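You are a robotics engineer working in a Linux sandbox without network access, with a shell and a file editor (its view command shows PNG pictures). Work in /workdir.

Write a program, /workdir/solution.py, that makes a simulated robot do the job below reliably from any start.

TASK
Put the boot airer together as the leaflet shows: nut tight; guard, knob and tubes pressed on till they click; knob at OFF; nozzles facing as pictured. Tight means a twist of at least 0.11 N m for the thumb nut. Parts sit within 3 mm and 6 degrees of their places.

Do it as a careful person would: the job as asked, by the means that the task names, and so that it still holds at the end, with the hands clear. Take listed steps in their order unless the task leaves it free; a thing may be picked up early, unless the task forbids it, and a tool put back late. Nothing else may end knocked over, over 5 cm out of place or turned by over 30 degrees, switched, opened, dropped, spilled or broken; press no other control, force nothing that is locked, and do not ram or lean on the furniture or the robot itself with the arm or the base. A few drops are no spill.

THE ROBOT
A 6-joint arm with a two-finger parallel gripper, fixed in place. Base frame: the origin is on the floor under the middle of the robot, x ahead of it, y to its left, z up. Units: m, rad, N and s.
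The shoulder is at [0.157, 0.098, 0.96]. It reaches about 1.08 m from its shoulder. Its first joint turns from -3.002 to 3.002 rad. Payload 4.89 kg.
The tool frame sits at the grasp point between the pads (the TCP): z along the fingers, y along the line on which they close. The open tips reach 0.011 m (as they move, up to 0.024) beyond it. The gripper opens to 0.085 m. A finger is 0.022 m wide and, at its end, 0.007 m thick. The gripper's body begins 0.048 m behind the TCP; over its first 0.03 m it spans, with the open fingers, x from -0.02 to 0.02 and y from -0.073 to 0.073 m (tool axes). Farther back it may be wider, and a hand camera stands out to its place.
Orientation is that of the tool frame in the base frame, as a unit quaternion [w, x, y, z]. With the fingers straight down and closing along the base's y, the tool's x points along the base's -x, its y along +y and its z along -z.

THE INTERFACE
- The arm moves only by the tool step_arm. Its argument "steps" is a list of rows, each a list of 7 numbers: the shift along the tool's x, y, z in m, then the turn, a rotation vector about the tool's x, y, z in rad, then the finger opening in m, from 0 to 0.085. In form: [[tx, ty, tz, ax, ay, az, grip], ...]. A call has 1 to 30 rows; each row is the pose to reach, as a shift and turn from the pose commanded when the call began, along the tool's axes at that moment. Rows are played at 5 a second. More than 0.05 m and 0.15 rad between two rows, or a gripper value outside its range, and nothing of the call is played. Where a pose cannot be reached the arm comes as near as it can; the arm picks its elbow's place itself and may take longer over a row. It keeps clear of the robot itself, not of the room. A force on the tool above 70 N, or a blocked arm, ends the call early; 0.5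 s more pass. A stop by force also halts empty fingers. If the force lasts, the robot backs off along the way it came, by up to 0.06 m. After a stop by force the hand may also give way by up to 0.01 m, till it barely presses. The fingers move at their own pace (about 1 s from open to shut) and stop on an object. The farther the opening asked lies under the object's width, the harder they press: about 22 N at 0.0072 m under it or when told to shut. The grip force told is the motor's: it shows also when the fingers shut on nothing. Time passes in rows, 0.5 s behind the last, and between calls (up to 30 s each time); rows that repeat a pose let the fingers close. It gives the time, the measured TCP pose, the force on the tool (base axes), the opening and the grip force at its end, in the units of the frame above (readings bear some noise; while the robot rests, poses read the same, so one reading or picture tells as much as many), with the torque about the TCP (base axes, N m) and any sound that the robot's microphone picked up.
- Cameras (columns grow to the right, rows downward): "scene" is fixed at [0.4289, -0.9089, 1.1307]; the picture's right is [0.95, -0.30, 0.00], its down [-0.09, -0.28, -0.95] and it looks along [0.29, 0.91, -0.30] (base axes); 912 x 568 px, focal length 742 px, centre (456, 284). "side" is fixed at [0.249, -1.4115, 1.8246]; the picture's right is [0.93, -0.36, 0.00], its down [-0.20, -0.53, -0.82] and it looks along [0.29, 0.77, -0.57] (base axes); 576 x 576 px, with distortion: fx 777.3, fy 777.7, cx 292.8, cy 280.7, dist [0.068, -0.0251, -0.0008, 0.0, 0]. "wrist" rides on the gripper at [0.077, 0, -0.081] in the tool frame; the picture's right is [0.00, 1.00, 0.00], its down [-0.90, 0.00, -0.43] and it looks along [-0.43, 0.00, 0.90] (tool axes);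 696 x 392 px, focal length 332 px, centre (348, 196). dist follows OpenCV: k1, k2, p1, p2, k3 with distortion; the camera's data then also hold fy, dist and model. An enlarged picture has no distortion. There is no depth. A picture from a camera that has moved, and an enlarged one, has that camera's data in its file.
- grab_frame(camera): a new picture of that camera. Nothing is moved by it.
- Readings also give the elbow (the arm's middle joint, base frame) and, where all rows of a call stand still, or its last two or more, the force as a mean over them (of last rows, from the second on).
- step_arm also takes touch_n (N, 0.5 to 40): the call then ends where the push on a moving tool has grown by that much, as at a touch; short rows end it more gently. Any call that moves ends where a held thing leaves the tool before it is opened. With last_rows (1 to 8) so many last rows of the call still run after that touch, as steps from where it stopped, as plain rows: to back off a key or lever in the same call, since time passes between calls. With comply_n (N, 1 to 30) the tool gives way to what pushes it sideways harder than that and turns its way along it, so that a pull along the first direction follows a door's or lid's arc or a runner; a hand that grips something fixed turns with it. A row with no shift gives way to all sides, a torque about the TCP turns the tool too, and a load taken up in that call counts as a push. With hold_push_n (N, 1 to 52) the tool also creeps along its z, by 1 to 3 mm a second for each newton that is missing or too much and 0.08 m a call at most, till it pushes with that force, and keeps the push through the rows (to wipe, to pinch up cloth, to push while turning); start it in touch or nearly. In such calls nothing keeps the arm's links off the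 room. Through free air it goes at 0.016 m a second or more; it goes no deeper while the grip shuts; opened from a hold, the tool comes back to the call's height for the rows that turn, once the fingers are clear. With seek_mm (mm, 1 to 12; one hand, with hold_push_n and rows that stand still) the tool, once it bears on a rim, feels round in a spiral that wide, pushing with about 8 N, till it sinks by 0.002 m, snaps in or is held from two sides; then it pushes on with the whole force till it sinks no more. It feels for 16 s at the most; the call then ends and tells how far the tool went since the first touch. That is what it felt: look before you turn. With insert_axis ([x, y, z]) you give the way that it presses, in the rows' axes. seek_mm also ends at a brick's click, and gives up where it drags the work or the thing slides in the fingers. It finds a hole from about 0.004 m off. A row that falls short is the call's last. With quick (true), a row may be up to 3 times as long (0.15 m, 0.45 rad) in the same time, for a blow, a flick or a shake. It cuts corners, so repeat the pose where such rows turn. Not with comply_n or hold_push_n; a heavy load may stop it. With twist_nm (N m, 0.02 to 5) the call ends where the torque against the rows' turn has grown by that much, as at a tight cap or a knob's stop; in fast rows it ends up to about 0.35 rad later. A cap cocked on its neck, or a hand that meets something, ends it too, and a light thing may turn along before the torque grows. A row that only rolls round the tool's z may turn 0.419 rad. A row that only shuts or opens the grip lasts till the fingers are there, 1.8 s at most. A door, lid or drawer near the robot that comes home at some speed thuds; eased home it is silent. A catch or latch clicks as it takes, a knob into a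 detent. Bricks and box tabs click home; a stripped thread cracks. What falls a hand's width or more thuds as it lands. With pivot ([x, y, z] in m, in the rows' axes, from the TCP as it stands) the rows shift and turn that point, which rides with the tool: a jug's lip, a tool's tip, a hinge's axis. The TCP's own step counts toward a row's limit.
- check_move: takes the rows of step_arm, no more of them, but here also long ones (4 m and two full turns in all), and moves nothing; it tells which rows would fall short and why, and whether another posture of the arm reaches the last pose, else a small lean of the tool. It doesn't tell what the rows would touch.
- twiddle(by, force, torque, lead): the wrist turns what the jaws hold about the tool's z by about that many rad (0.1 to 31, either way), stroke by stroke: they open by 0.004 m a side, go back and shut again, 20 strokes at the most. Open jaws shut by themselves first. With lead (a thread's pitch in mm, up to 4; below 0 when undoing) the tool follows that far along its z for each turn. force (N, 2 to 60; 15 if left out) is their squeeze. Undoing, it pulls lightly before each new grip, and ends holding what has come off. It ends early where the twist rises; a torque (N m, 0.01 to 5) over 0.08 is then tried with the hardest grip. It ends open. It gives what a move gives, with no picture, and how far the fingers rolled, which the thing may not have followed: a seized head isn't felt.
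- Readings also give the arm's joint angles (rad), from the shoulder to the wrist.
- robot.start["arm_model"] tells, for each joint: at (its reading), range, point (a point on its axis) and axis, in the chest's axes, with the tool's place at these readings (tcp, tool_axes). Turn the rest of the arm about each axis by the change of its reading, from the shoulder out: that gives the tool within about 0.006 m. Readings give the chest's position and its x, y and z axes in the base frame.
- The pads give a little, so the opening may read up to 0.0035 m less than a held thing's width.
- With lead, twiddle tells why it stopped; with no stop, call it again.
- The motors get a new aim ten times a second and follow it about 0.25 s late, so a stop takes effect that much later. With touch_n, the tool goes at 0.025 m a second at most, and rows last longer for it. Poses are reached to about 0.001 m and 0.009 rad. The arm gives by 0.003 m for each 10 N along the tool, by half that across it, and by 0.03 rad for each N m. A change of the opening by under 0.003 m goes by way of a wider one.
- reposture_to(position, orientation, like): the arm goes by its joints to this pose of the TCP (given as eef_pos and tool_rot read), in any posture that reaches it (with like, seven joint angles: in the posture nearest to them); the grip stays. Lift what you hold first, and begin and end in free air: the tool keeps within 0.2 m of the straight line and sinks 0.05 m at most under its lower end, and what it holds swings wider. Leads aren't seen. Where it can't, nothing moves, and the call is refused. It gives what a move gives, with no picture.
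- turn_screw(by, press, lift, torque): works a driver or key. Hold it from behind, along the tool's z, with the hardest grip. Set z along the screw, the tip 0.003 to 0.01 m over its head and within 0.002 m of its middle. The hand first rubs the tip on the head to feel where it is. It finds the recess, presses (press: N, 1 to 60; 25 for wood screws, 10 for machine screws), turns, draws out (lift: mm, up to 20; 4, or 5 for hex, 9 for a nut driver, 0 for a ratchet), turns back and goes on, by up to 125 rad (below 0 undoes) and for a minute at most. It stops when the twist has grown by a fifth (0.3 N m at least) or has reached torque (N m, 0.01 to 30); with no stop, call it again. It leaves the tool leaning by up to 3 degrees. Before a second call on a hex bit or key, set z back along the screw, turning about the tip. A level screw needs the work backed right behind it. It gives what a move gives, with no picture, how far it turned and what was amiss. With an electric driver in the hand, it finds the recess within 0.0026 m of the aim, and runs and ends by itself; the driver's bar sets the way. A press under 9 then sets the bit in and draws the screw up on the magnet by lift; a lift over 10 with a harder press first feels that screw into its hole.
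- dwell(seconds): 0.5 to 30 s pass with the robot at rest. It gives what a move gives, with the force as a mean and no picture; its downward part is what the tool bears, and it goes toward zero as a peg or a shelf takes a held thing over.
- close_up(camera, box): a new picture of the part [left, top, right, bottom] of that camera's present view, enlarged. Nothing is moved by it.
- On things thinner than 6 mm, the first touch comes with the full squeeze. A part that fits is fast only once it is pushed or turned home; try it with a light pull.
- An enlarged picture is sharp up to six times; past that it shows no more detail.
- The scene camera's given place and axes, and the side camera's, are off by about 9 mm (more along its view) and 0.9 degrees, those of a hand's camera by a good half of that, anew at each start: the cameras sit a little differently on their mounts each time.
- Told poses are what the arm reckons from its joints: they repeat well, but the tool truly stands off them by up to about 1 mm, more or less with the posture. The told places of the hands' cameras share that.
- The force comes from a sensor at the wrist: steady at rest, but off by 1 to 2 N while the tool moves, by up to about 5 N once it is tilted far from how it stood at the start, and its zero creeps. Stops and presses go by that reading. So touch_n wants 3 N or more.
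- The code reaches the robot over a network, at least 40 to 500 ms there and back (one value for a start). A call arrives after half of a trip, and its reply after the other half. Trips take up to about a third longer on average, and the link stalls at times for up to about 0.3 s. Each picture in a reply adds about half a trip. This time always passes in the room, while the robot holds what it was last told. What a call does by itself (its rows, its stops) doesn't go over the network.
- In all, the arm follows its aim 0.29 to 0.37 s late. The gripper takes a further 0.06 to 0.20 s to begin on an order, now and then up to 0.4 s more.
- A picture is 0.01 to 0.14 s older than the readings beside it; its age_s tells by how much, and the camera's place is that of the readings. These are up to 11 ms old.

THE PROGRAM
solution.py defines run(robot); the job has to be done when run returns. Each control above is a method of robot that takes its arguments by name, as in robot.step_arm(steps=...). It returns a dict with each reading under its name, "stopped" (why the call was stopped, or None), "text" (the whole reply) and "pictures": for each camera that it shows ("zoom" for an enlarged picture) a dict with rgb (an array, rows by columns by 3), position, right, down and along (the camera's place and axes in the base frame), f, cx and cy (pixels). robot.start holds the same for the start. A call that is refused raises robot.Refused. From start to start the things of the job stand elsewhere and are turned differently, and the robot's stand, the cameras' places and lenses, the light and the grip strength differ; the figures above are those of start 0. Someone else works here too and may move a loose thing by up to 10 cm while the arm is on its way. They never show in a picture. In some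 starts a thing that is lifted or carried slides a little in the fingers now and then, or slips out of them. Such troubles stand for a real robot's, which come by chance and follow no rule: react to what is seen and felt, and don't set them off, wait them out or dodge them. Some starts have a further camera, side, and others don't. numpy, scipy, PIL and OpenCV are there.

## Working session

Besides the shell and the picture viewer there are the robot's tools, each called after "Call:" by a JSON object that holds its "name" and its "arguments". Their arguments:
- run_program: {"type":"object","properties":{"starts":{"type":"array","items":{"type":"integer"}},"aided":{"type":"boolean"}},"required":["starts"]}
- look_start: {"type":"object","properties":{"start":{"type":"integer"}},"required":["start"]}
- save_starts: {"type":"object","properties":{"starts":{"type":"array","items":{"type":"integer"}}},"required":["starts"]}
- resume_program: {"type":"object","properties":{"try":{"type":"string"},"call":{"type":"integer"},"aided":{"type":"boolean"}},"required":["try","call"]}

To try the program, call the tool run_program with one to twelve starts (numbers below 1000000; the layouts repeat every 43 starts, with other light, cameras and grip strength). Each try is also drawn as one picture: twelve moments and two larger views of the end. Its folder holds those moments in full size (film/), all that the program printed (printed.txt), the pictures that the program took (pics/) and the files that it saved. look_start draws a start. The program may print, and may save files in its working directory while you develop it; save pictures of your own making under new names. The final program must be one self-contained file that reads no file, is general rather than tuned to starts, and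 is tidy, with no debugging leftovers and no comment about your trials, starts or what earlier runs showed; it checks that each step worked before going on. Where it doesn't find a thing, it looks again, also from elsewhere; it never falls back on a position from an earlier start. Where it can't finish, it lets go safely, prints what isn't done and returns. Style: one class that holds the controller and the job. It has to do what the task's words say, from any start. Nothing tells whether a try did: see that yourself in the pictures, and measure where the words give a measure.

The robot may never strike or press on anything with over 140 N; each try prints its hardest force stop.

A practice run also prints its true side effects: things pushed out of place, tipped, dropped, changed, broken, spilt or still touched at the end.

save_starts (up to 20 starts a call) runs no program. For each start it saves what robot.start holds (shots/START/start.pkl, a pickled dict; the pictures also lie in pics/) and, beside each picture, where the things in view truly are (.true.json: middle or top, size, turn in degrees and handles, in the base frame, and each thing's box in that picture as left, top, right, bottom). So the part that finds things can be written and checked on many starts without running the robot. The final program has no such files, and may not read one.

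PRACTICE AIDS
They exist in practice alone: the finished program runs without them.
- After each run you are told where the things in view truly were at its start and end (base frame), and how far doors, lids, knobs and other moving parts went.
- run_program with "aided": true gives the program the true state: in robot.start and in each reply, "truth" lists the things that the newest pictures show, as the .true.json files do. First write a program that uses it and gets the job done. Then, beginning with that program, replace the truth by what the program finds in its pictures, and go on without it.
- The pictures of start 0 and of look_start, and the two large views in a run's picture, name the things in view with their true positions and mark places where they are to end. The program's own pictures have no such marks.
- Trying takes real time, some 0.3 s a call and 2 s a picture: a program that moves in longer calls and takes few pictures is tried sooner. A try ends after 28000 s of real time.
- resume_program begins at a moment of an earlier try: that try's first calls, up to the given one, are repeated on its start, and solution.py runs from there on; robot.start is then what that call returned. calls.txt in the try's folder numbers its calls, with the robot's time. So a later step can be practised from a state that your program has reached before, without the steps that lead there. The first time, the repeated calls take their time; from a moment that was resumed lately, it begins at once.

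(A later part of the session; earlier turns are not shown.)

View /tmp/a.png

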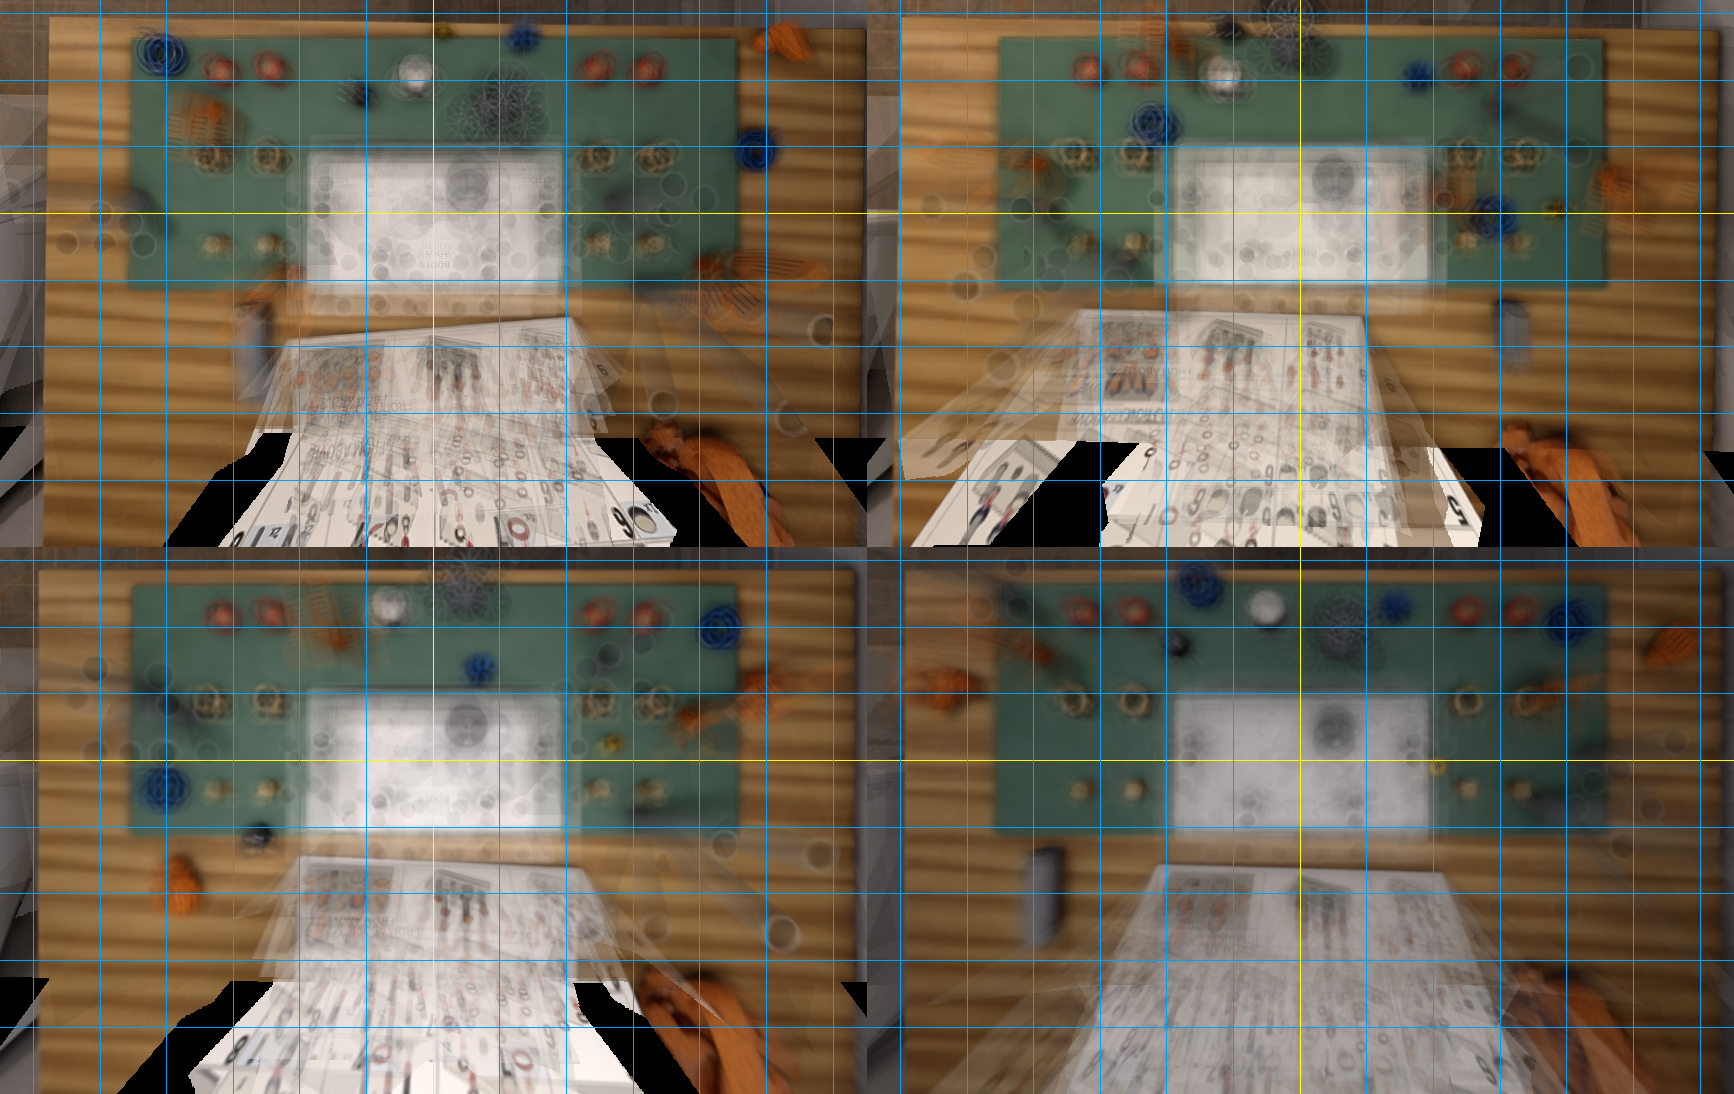

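```bash
cd /workdir && ls && ls dev && cat dev/p1_geo.py
```

```text
dev
pics
runs
shots
solution.py
start0
e1.py
io_.py
lib0.py
mont.py
off.py
p1_geo.py
p2_see.py
"""Assembles the boot airer: finds each part with the hand camera, fits it and checks it."""
from functools import lru_cache
from itertools import product
from types import SimpleNamespace as Record

import cv2
import numpy as np
from scipy.optimize import least_squares
from scipy.spatial import ConvexHull
from scipy.spatial.transform import Rotation

MM = 0.001
DEG = np.pi / 180
X, Y, Z = np.eye(3)


# ---------------------------------------------------------------------- poses

def shift(*xyz):
    pose = np.eye(4)
    pose[:3, 3] = np.ravel(xyz)
    return pose


def turn(rotvec):
    pose = np.eye(4)
    pose[:3, :3] = cv2.Rodrigues(np.asarray(rotvec, float))[0]
    return pose


def inv(pose):
    return np.linalg.inv(pose)


def apply(pose, points):
    return np.asarray(points) @ pose[:3, :3].T + pose[:3, 3]


def rotvec(pose):
    return Rotation.from_matrix(pose[:3, :3]).as_rotvec()


def about(point, vector):
    return shift(point) @ turn(vector) @ shift(-np.asarray(point))


def norm(vector):
    return np.linalg.norm(vector, axis=-1)


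def unit(vector):
    return vector / (norm(vector)[..., None] + 1e-12)


def angle(a, b):
    return np.arctan2(norm(np.cross(a, b)), np.dot(a, b))


def swing(a, b):
    """The shortest turn that takes direction a to direction b."""
    return unit(np.cross(a, b)) * angle(a, b)


def wrap(value, period=2 * np.pi):
    return (value + period / 2) % period - period / 2


def ramp(value, zero, one):
    return np.clip((value - zero) / (one - zero), 0, 1)


DOWN = turn(Y * np.pi)


# --------------------------------------------- convex solids (arguments in mm)

def circle(radius, z, count=48, at=(0, 0)):
    a = np.arange(count) * 2 * np.pi / count
    return np.c_[at[0] + radius * np.cos(a), at[1] + radius * np.sin(a), np.full(count, z)] * MM


def solid(points):
    """A convex body: its corners and its largest faces."""
    hull = ConvexHull(points)
    a, b, c = points[hull.simplices].transpose(1, 0, 2)
    planes, face = np.unique(hull.equations.round(6), axis=0, return_inverse=True)
    area = np.bincount(face.ravel(), norm(np.cross(b - a, c - a)))
    return Record(points=points[hull.vertices], planes=planes[np.argsort(-area)[:50]])


def drum(*profile, at=(0, 0)):
    return solid(np.vstack([circle(radius, z, at=at) for radius, z in profile]))


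def box(xs, ys, zs, pose=np.eye(4)):
    return solid(apply(pose, np.array(list(product(xs, ys, zs))) * MM))


def slab(outline, half, rounding):
    """An (x, z) outline drawn out along y and swollen by its edge radius."""
    ball = np.vstack([circle(rounding * np.cos(a), rounding * np.sin(a), 16)
                      for a in np.linspace(-90, 90, 7) * DEG])[:, [0, 2, 1]]
    core = np.array([(x, y, z) for x, z in outline for y in (-half, half)]) * MM
    return solid((core[:, None] + ball).reshape(-1, 3))


def moved(pose, body):
    return Record(points=apply(pose, body.points), planes=body.planes @ inv(pose))


def crossing(bodies, eye, points, grow=0.0):
    """Where the sight line to each point enters each body (1 at the point, inf for a miss)."""
    planes = np.vstack([body.planes for body in bodies]).astype(np.float32)
    first = np.cumsum([0] + [len(body.planes) for body in bodies[:-1]])
    slope = (points - eye).astype(np.float32) @ planes[:, :3].T + 1e-12
    t = (grow - planes[:, :3] @ eye - planes[:, 3]).astype(np.float32) / slope
    enter = np.maximum.reduceat(np.where(slope < 0, t, 0), first, axis=1)
    leave = np.minimum.reduceat(np.where(slope > 0, t, np.inf), first, axis=1)
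    return np.where(enter < leave, enter, np.inf)


# ------- marks: rows of (point, direction toward the brighter side, face normal)

def rim(radius, z, bright, count=32):
    """A circular edge on a top face; bright is +1 if it is lighter outside, else -1."""
    return np.c_[circle(radius, z, count), bright * unit(circle(1, 0, count)), np.tile(Z, (count, 1))]


def stripe(centre, along, across, length, width, bright):
    """The outline of a printed bar on the face whose normal is along x across."""
    sides = [(along * length * u + across * s * width / 2, across * s)
             for u in (-0.35, 0, 0.35) for s in (-1, 1)]
    ends = [(along * s * length / 2, along * s) for s in (-1, 1)]
    return np.array([np.r_[(centre + spot) * MM, out * bright, np.cross(along, across)]
                     for spot, out in sides + ends])


# ---------------------------------------------------------------------- parts

RED, BLUE, ORANGE, BRASS, GREY, BLACK, WHITE = range(7)


def kind(name, colours, bodies, marks, period=0, reversible=False, lying=()):
    """A sort of part. period: the turn (degrees) after which it looks the same, 0 if round."""
    points = np.vstack([body.points for body in bodies])
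    height = points[:, 2].max()
    rests = [turn(X * tilt * DEG) @ shift(0, 0, -height / 2) for tilt in (0, *lying)]
    rests = [shift(0, 0, -apply(rest, points)[:, 2].min()) @ rest for rest in rests]
    marks = np.vstack(marks)
    if reversible:
        marks = np.vstack([marks, marks * np.tile([1, -1, -1], 3) + np.eye(9)[2] * height])
    return Record(name=name, colours=colours, bodies=bodies, marks=marks, points=points,
                  height=height, middle=Z * height / 2, size=norm(points - Z * height / 2).max(),
                  period=period * DEG, reversible=reversible, rests=rests)


def tube(name, length):
    return kind(name, [GREY], [drum((15.4, 0), (16, 0.6), (16, length - 0.6), (15.4, length))],
                [rim(13.1, length, 1, 48)], reversible=True, lying=[90])


STUB = [drum((11, 0), (12.4, 1.5), (12.4, 18)), drum((17.3, 18), (17.3, 26), (15.5, 28))]
FAN = kind("fan wheel", [BLUE],
           [drum((10, 0), (10, 18))]
           + [box((9, 23.8), (-0.8, 0.8), (-5.5, 5.5),
                  turn(Z * k * 45 * DEG) @ shift(0, 0, 6 * MM) @ turn(X * -28 * DEG))
              for k in range(8)],
           [rim(9.7, 18, -1), rim(5.5, 18, 1)], period=45)
NUT = kind("thumb nut", [BRASS], [drum((11.7, 0), (12.2, 0.5), (12.2, 10.5), (11.7, 11))],
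           [rim(11.7, 11, -1), rim(5.2, 11, 1)], reversible=True, lying=[90])
GUARD = kind("fan guard", [GREY], [drum((30, 0), (30, 49.4), (29.4, 50))],
             [rim(27.3, 50, 1, 48)], lying=[90])
FILTER = kind("air filter", [WHITE, BLACK], [drum((25, 0), (26, 1), (26, 15), (25, 16))],
              [rim(23, 16, -1, 48)])
KNOB = kind("timer knob", [BLACK], [drum((17, 0), (17, 16), (15, 18))],
            [rim(15, 18, -1), stripe((8.5, 0, 18.2), X, Y, 13, 3, -1)], period=360)
SEAL = kind("seal ring", [RED], [drum((18.5, 0), (19.5, 1), (19.5, 5), (18.5, 6))],
            [rim(18.5, 6, -1), rim(14, 6, 1)], reversible=True)
SHORT, LONG = tube("short tube", 80), tube("long tube", 125)
COLLAR = kind("drip collar", [BLUE], [drum((27, 0), (29.3, 3), (29.3, 13)), drum((20, 0), (20, 16))],
              [rim(26.8, 13, 1), rim(20, 16, -1), rim(17.3, 16, 1)])
BOOT = kind("boot nozzle", [ORANGE],
            STUB + [slab([(13, 31), (13, 48), (12, 51.5), (9.5, 54), (6, 55), (-43, 55), (-43, 47.5),
                          (-41, 44.5), (-15, 31)], 11, 3)],
            [stripe((x, 0, 58.2), Y, -X, 18, 2.6, 1) for x in (-15, -22, -29, -36)],
            period=360, lying=[94, -94])
MITTEN = kind("mitten nozzle", [ORANGE],
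              STUB + [slab([(s * x, z) for s in (-1, 1) for x, z in
                            [(13.5, 31), (21.8, 48), (22.6, 52), (20.3, 63), (18, 69.5), (14, 73.5),
                             (9, 75)]], 6, 3)],
              [stripe((x, s * 9.2, 55), Z, s * X, 26, 2.6, 1) for x in (-12, -4, 4, 12) for s in (-1, 1)],
              period=180, lying=[99])

# The heater base: x toward its back, y to its left, z up from the work board (mm).
DECK = 54
MOTOR, SPINDLE = (-40, 40), (-45, -52)
MITTEN_SPIGOTS, BOOT_SPIGOTS = [(-20, 128), (-20, -128)], [(50, 62), (50, -62)]
SPIGOTS = MITTEN_SPIGOTS + BOOT_SPIGOTS
HOLES = np.array([(*at, 78) for at in SPIGOTS]) * MM
HEATER = ([box((-90, 90), (-160, 160), (0, DECK)), drum((27, DECK), (27, 60), at=MOTOR),
           drum((4, 60), (4, 86), at=MOTOR), drum((3, DECK), (3, 66), at=SPINDLE)]
          + [drum((12.5, DECK), (12.5, 78), at=at) for at in SPIGOTS])

# The work board that carries the base, with its stands and holders, and the bench under it.
BENCH = -10
BOARD = ([box((-260, 110), (-450, 450), (BENCH, 0))]
         + [drum((radius, 0), (radius, top), at=(x, s * y)) for s in (-1, 1)
            for x, ys, radius, top in [(-212, (235, 310), 16.5, 8), (-88, (235, 320), 19, 16),
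                                       (38, (235, 310), 12.5, 16)] for y in ys])


# ----------------------------------------------------------------------- hand

CAMERA = shift(0.077, 0, -0.0807) @ turn(Y * -25.5 * DEG) @ turn(Z * 90 * DEG)
OPEN = 0.085


def tip(opening):
    """How far the finger tips reach beyond the TCP."""
    return np.sqrt(0.0567 ** 2 - (opening / 2 - 0.0054) ** 2) - 0.0319


@lru_cache(maxsize=None)
def hand(opening_mm):
    """The hand's solids in the tool frame; the first four are the fingers."""
    y, z = opening_mm / 2, tip(opening_mm * MM) / MM

    def pair(half, outline):
        return [solid(np.array([(x, s * a, b) for x in (-half, half) for a, b in outline]) * MM)
                for s in (-1, 1)]

    return (pair(11, [(y, z), (y + 7, z), (y, z - 38), (y + 7, z - 38)])
            + pair(8, [(y + 7, z - 5), (y + 14, z - 10), (y + 14, z - 40), (y, z - 40)])
            + pair(14, [(y, z - 38), (y + 14, z - 36), (y + 31, z - 43), (y + 33, z - 52),
                        (68, -76), (63, -98), (10, -98), (y, z - 52)])
            + pair(20, [(y, z - 42), (y + 12, z - 42), (y + 12, z - 54), (20, -80), (6, -70)])
            + [box((-16, 16), (-30, 30), (-48, -105)), drum((39, -98), (39, -160)),
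               box((-57, -30), (-20, 20), (-84, -126)), box((30, 80), (-8, 8), (-102, -128)),
               box((-14, 14), (-13, 13), (-35, -2), CAMERA)])
```

```bash
cd /workdir && cat dev/p2_see.py && cat dev/off.py dev/io_.py dev/mont.py && cat dev/lib0.py
```

```text
class Assembler:
    """The arm's controller and the assembly job."""

    # ------------------------------------------------------------------ pictures

    def as_view(self, picture, opening):
        told = shift(picture["position"])
        u, _, v = np.linalg.svd(np.array([picture[k] for k in ("right", "down", "along")]).T)
        told[:3, :3] = u @ v
        return Record(rgb=np.ascontiguousarray(picture["rgb"]), told=told, pose=told @ self.mount,
                      f=picture["f"], centre=np.array([picture["cx"], picture["cy"]]) - 0.5,
                      tool=told @ inv(CAMERA), fingers=hand(round(opening / MM))[:8])

    @staticmethod
    def project(view, points):
        local = (points - view.pose[:3, 3]) @ view.pose[:3, :3]
        return local[..., :2] / np.maximum(local[..., 2:], 0.005) * view.f + view.centre

    @staticmethod
    def framed(view, pixels, border=2):
        return np.all((pixels > border) & (pixels < np.array(view.rgb.shape[1::-1]) - 1 - border), axis=-1)

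    @staticmethod
    def sample(image, pixels):
        return cv2.remap(image, pixels.astype(np.float32), None, cv2.INTER_LINEAR,
                         borderMode=cv2.BORDER_REPLICATE)

    def outline_mask(self, view, bodies, pose):
        mask = np.zeros(view.rgb.shape[:2], np.uint8)
        for body in bodies:
            pixels = self.project(view, apply(pose, body.points)).round().astype(np.int32)
            cv2.fillConvexPoly(mask, cv2.convexHull(pixels), 1)
        return mask

    def tones(self, rgb):
        """Redness, blueness and lightness on a log scale, with the colour cast taken out."""
        c = np.log(rgb.astype(np.float32) / self.cast + 6)
        return np.stack([c[..., 0] - c[..., 1], c[..., 2] - c[..., 1], c.max(-1)], -1)

    # ------------------------------------------------- heater base and calibration

    def dark_spots(self, view):
        """Round dark patches with white all about them: their pixels and radii."""
        grey = cv2.GaussianBlur(view.rgb, (0, 0), 0.7).min(2)
        white = np.percentile(grey, 97)
        spots = []
        for level in (0.62, 0.45):
            contours, _ = cv2.findContours((grey < level * white).astype(np.uint8), cv2.RETR_LIST,
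                                           cv2.CHAIN_APPROX_NONE)
            for contour in contours:
                area = -cv2.contourArea(contour, True)
                if not 25 < area < 12000:
                    continue
                centre, axes, _ = cv2.fitEllipse(contour)
                around = centre + (contour[:, 0] - centre) * 1.6
                if (min(axes) > 0.45 * max(axes) and area > 0.7 * axes[0] * axes[1]
                        and np.median(self.sample(grey, around[None])) > 0.62 * white
                        and all(norm(spot[:2] - centre) > 4 for spot in spots)):
                    spots.append(np.r_[centre, max(axes) / 2])
        return np.reshape(spots, (-1, 3))

    def spot_base(self, view):
        """The base's rough pose from the pattern of its motor disc and spigot holes, or None."""
        spots = self.dark_spots(view)
        eye = view.pose[:3, 3]
        rays = np.c_[(spots[:, :2] - view.centre) / view.f, np.ones(len(spots))] @ view.pose[:3, :3].T
        rays /= -rays[:, 2:]
        pattern = np.vstack([HOLES, np.array([*MOTOR, 58]) * MM])
        radii = np.array([9, 9, 9, 9, 27]) * MM
        best, found = 3.0, None
        for i, j, a, b in product(range(len(spots)), range(len(spots)), range(4), range(4)):
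            if i == j or a >= b:
                continue
            ratio = complex(*(rays[i] - rays[j])[:2]) / complex(*(HOLES[a] - HOLES[b])[:2])
            if abs(np.angle(ratio)) > 60 * DEG or not 0.2 < 1 / abs(ratio) < 0.8:
                continue
            pose = shift(eye + rays[i] / abs(ratio)) @ turn(Z * np.angle(ratio)) @ shift(-HOLES[a])
            points = apply(pose, pattern)
            miss = norm(self.project(view, points)[:, None] - spots[:, :2])
            size = view.f * radii / apply(inv(view.pose), points)[:, 2]
            alike = np.abs(np.log(spots[:, 2] / size[:, None])) < 0.4
            score = (ramp(miss, 8, 2) * alike).max(1).sum()
            if score > best:
                best, found = score, pose
        return found

    def hole_pixels(self, view, base):
        """The middles of the spigot holes that show cleanly: (hole number, pixel) pairs."""
        spots = self.dark_spots(view)
        grey = view.rgb.astype(np.float32).mean(2)
        offsets = np.arange(-2, 2.01, 0.25)
        found = []
        for number, hole in enumerate(HOLES if len(spots) else []):
            middle = self.project(view, apply(base, hole))
            ring = self.project(view, apply(base, hole + circle(9, 0))) - middle
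            spot = spots[np.argmin(norm(spots[:, :2] - middle))]
            if norm(spot[:2] - middle) > 3.5 * spot[2] or abs(np.log(spot[2] / norm(ring).max())) > 0.3:
                continue
            normal = unit((np.roll(ring, 1, 0) - np.roll(ring, -1, 0))[:, ::-1] * [1, -1])
            normal *= np.sign((normal * ring).sum())
            design, fit = np.c_[normal, np.ones(len(ring))], np.r_[spot[:2], 0]
            for _ in range(4):
                lines = (fit[:2] + ring)[:, None] + normal[:, None] * (offsets + fit[2])[:, None]
                rise = np.maximum(np.diff(self.sample(grey, lines)), 0) ** 2 + 1e-6
                edge = rise @ (offsets[1:] - 0.125) / rise.sum(1)
                step = np.linalg.lstsq(design, edge, rcond=None)[0]
                fit += step
            if np.std(edge - design @ step) < 0.25 and self.framed(view, fit[:2] + ring).all():
                found.append((number, fit[:2]))
        return found

    def solve_mount(self, views):
        """Fits the base's pose and the hand camera's true mounting together."""
        seen = [(view, self.hole_pixels(view, self.base)) for view in views]
        seen = [(view, [n for n, _ in holes], np.array([p for _, p in holes]))
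                for view, holes in seen if holes]
        if len(seen) < 5:
            return False

        def unpack(x):
            return shift(x[:3]) @ self.base @ turn(x[3:6]), shift(x[6:9]) @ turn(x[9:])

        def errors(x):
            base, mount = unpack(x)
            rows = [base[:2, 2] / 0.0015, x[6:9] / 0.008, x[9:] / 0.01]
            for view, numbers, pixels in seen:
                view.pose = view.told @ mount
                miss = self.project(view, apply(base, HOLES[numbers])) - pixels
                rows += [miss.mean(0) / 0.2, (miss - miss.mean(0)).ravel() / 0.08]
            return np.concatenate(rows)

        result = least_squares(errors, np.zeros(12), x_scale=MM)
        result = least_squares(errors, result.x, x_scale=MM, loss="soft_l1", f_scale=1.5)
        self.base, self.mount = unpack(result.x)
        for view in views:
            view.pose = view.told @ self.mount
        return np.median(np.abs(result.fun)) < 2

    def learn_cast(self, views):
        """Takes the camera's colour cast from the base's white deck."""
        deck = apply(self.base, np.array(list(product((-5, 10, 25), range(-90, 91, 10), [DECK]))) * MM)
        colours = np.vstack([self.sample(v.rgb, self.project(v, deck)[None])[0] for v in views])
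        colours = colours[(colours.min(1) > 90) & (colours.max(1) < 250)]
        if len(colours):
            self.cast = np.median(colours / colours.mean(1, keepdims=True), 0).astype(np.float32)
import sys,os,pickle; sys.path.insert(0,'/workdir/dev')
from io_ import *
_src=''.join(open(f).read() for f in sorted(glob.glob('/workdir/dev/p[0-9]_*.py')))
open('/tmp/_sol.py','w').write(_src); exec(compile(_src,'/tmp/_sol.py','exec'))
np.set_printoptions(precision=4, suppress=True, linewidth=170)
KINDS={k.name:k for k in (FAN,NUT,GUARD,FILTER,KNOB,SEAL,SHORT,LONG,COLLAR,BOOT,MITTEN)}
def blank():
    a=Assembler.__new__(Assembler); a.mount=np.eye(4); a.cast=np.ones(3,np.float32); a.parts=[]; return a
def setup(runs):
    a=blank(); V=[a.as_view(p,0.085) for r in runs for p in pics(r)]
    bs=[a.spot_base(v) for v in V]; print('spot',''.join('x' if b is not None else '.' for b in bs))
    a.base=[b for b in bs if b is not None][0]; ok=a.solve_mount(V); a.learn_cast(V); a.board=a.base.copy()
    print(ok,a.base[:3,3],rotvec(a.base),a.mount[:3,3],rotvec(a.mount),a.cast)
    return a,V
def ortho(a,V,z,res=0.001,xr=(-0.32,0.5),yr=(-0.65,0.65)):
    x=np.arange(*xr,res);y=np.arange(*yr,res); P=apply(a.base,np.stack([*np.meshgrid(x,y,indexing='ij'),np.full((len(x),len(y)),z)],-1))
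    out=[]
    for v in V:
        q=a.project(v,P); m=1-cv2.dilate(a.outline_mask(v,v.fingers,v.tool),np.ones((5,5),np.uint8))
        ok=a.framed(v,q)&(a.sample(m,q)>0); im=a.sample(v.rgb,q).astype(np.float32); im[~ok]=np.nan; out.append(im)
    return np.nan_to_num(np.nanmean(out,0)).astype(np.uint8)
def save(f,im): cv2.imwrite(f,np.ascontiguousarray(im[:,:,::-1]))
import json,glob,numpy as np,cv2,re
def load(f):
    d=json.load(open(f[:-4]+'.json'))
    for k in ('position','right','down','along'): d[k]=np.array(d[k])
    d['rgb']=cv2.imread(f)[:,:,::-1].copy(); d['file']=f
    return d
def pics(run,pat='*zoom'): return [load(f) for f in sorted(glob.glob(f'/workdir/runs/{run}/pics/{pat}.png'),key=lambda f:int(f.split('/')[-1].split('_')[0]))]
def truth(i):
    T={}
    for f in glob.glob(f'/workdir/shots/{i}/pics/*.true.json'):
        for t in json.load(open(f))['things']: T[(t['name'],tuple(t['centre']))]=t
    return list(T.values())
import sys
from PIL import Image, ImageDraw
# mont.py out cols scale files...
out,cols,sc=sys.argv[1],int(sys.argv[2]),float(sys.argv[3]); fs=sys.argv[4:]
ims=[Image.open(f).convert('RGB') for f in fs]
ims=[i.resize((int(i.width*sc),int(i.height*sc)),Image.LANCZOS) for i in ims]
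w=max(i.width for i in ims);h=max(i.height for i in ims)
W=Image.new('RGB',(w*cols,h*((len(ims)+cols-1)//cols)))
d=ImageDraw.Draw(W)
for j,im in enumerate(ims):
    W.paste(im,((j%cols)*w,(j//cols)*h)); d.text(((j%cols)*w+3,(j//cols)*h+3),fs[j].split('/')[-1][:-4],fill=(255,255,0))
W.save(out)
import numpy as np, time, pickle
from scipy.spatial.transform import Rotation as Rot
np.set_printoptions(precision=4, suppress=True, linewidth=160)
DOWN=np.diag([-1.,1,-1])
def rz(a): return Rot.from_rotvec([0,0,a]).as_matrix()
def ry(a): return Rot.from_rotvec([0,a,0]).as_matrix()
def rx(a): return Rot.from_rotvec([a,0,0]).as_matrix()
def ori(yaw=0,tilt=0): return rz(np.radians(yaw))@ry(-np.radians(tilt))@DOWN
class Arm:
    def __init__(s,robot):
        s.r=robot; s.upd(robot.start); s.cp=s.p.copy(); s.cR=s.R.copy(); s.g=0.085
    def upd(s,r):
        s.last=r
        if 'eef_pos' in r:
            s.p=np.array(r['eef_pos']); q=r['tool_rot']; s.R=Rot.from_quat([*q[1:],q[0]]).as_matrix()
            s.F=np.array(r['contact_force']); s.w=r['gripper_width']
        return r
    def sync(s): s.cp=s.p.copy(); s.cR=s.R.copy()
    def go(s,p=None,R=None,g=None,step=0.045,astep=0.14,hold=0,**kw):
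        p=s.cp if p is None else np.array(p,float); R=s.cR if R is None else R
        if g is not None: s.g=g
        while True:
            d=s.cR.T@(p-s.cp); w=Rot.from_matrix(s.cR.T@R).as_rotvec()
            n=max(1,int(np.ceil(max(np.linalg.norm(d)/step,np.linalg.norm(w)/astep))))
            m=min(n,30-hold)
            rows=[[*(d*k/n),*(w*k/n),s.g] for k in range(1,m+1)]
            rows+=[rows[-1]]*hold
            r=s.upd(s.r.step_arm(steps=[[float(x) for x in a] for a in rows],**kw))
            s.cp=s.cp+s.cR@(d*m/n); s.cR=s.cR@Rot.from_rotvec(w*m/n).as_matrix()
            if r['stopped']:
                print('STOP',r['stopped']); s.sync(); return r
            if m==n: return r
    def look_from(s,target,dist,R):
        cam=np.array([0.077,0,-0.081]); al=np.array([-0.43,0,0.903])
        return s.go(np.array(target)-R@(cam+al*dist),R)
    def zoom(s,P,rad,cam='wrist'):
        if cam=='wrist':
            c=s.r.start['pictures']['wrist'] if 'wrist' in s.r.start['pictures'] else None
            pos=s.p+s.R@np.array([0.077,0,-0.081]); A=s.R@np.array([[0,1,0],[-0.903,0,-0.43],[-0.43,0,0.903]]).T; f,cx,cy=332.4,348,196
        else:
            c=s.cams[cam]; pos=c['position']; A=np.array([c['right'],c['down'],c['along']]).T; f,cx,cy=c['f'],c['cx'],c['cy']
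        v=A.T@(np.array(P)-pos); u=f*v[0]/v[2]+cx; w=f*v[1]/v[2]+cy; h=f*rad/v[2]
        return s.r.close_up(camera=cam,box=[int(max(0,u-h)),int(max(0,w-h)),int(min(2*cx,u+h)),int(min(2*cy,w+h))])
```

View /workdir/start0/pics/000_scene.png

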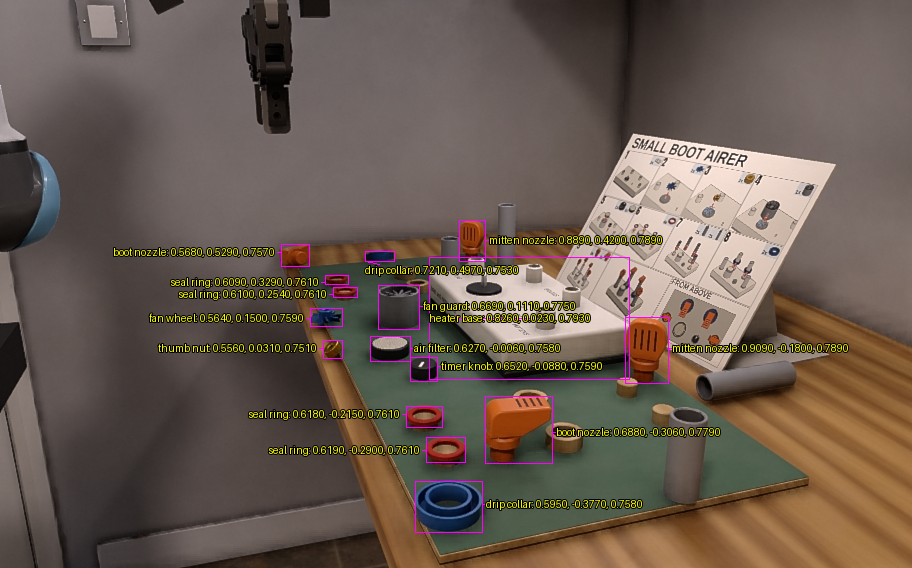

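```bash
cd /workdir && ls runs runs/005_start0/pics | head -70 && cat dev/e1.py && python3 dev/mont.py /tmp/m.png 3 0.8 $(ls runs/005_start0/pics/*zoom.png | head -12)
```

```text
runs:
001_start0
003_start5
004_start5
005_start0
005_start1
005_start18
005_start6
006_start18
007_start18
007_start5
008_start5
009_start5
010_start5

runs/005_start0/pics:
000_scene.json
000_scene.png
000_side.json
000_side.png
000_wrist.json
000_wrist.png
003_zoom.json
003_zoom.png
006_zoom.json
006_zoom.png
008_zoom.json
008_zoom.png
010_zoom.json
010_zoom.png
013_zoom.json
013_zoom.png
015_zoom.json
015_zoom.png
017_zoom.json
017_zoom.png
020_zoom.json
020_zoom.png
022_zoom.json
022_zoom.png
024_zoom.json
024_zoom.png
027_zoom.json
027_zoom.png
029_zoom.json
029_zoom.png
032_zoom.json
032_zoom.png
034_zoom.json
034_zoom.png
037_zoom.json
037_zoom.png
039_zoom.json
039_zoom.png
042_zoom.json
042_zoom.png
044_zoom.json
044_zoom.png
def tip(w): return 0.011+np.sqrt(.0567**2-(w/2-.0054)**2)-.0429
def run(robot):
    a=Arm(robot); a.cams=robot.start['pictures']
    off=np.array([-.0007,.0015,-.0017])
    TT=robot.start['truth']
    T={t['name']:np.array(t['centre'])+off for t in TT}
    B=T['heater base'].copy(); B[2]=0.7483
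    def say(tag):
        r=a.last; x=[l for l in r['text'].split('\n') if l.split(':')[0] not in ('clock','eef_pos','tool_rot','contact_force','ft_torque','gripper_width','grip_force','joint angles','elbow','chest position','chest axes',"joints allow a turn about the tool's z of")]
        print(tag,r['clock'],np.round((a.p-B)*1000,1),a.F,r['ft_torque'][2],a.w,r['grip_force'],x)
    def pick(xy,w,z,yaw=0,sq=0.008):
        a.go([*a.cp[:2],1.0]); a.go([*xy[:2],1.0],ori(yaw),g=min(0.085,w+0.014))
        a.go([*xy[:2],B[2]+z+tip(w)],hold=1); say('at'); a.go(g=w-sq,hold=3); say('grip'); 
        a.go([*xy[:2],1.03]); a.zoom(a.p+[0,0,-0.02],0.035)
    def over(x,y,z,yaw=0):
        a.go([B[0]+x,B[1]+y,1.03],ori(yaw)); p=B+[x,y,z]; a.go(p,hold=1); a.go(2*p-a.p); say('over'); 
    def down(d,n): a.go(a.cp-[0,0,d],touch_n=n,step=0.002); say(f'down{n}')
    def rel(w): a.go(g=w+0.008,hold=2); a.go([*a.cp[:2],1.0])
    def over(x,y,z,yaw=0):
        a.go([B[0]+x,B[1]+y,a.cp[2]],ori(yaw)); p=B+[x,y,z]; a.go(p,hold=1); a.go(2*p-a.p); say('over'); 
    for xy,(sx,sy),dep in [(T['seal ring'],(.05,-.062),0.003),(T['seal ring']+[0,0.47,0],(.05,.062),0.0042)]:
        p=xy+[-0.0132,0,0]
        a.go([*p[:2],0.95],ori(90),g=0.0195); a.go([*p[:2],B[2]+0.02+tip(.0126)]); a.go([*p[:2],B[2]+0.014-dep+tip(.0126)],touch_n=4); say('at')
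        a.go(g=0.005,hold=3); say('g'); a.zoom(a.p+[0,0,-0.02],0.025)
        a.go([*p[:2],0.93]); say('up'); a.zoom(a.p+[0,0,-0.02],0.025)
        over(sx-0.0132,sy,0.087+tip(.0126),90); down(0.015,3); a.zoom(a.p+[0,0,-0.02],0.025); a.go(g=0.018,hold=3); say('rel'); a.go(a.cp+[0,0,0.02]); a.zoom(B+[sx,sy,0.06],0.025)
        a.go([*a.cp[:2],0.95])
    pick([0.4623,-0.3471],0.032,0.095); over(.05,-.062,0.083+0.095+tip(.032)); down(0.035,5); down(0.01,10); a.go(a.cp+[0,0,0.005],touch_n=4,step=0.001); say('pull'); rel(.032)
    pick(T['drip collar'],0.059,0.002,yaw=0,sq=0.005); over(.05,-.062,0.19+0.002+tip(.059)); down(0.06,5); a.zoom(a.p+[0,0,-0.02],0.035); a.go(g=0.067,hold=3); say('rel'); rel(.059)
    pick(T['mitten nozzle'],0.018,0.05,yaw=67); over(.05,-.062,0.19+0.05+tip(.018),90); down(0.03,5); down(0.01,10); a.go(g=0.04,hold=2); a.go(a.cp+[0,0,0.06])
    a.zoom(B+[0,0,0.1],0.15,'scene')
```

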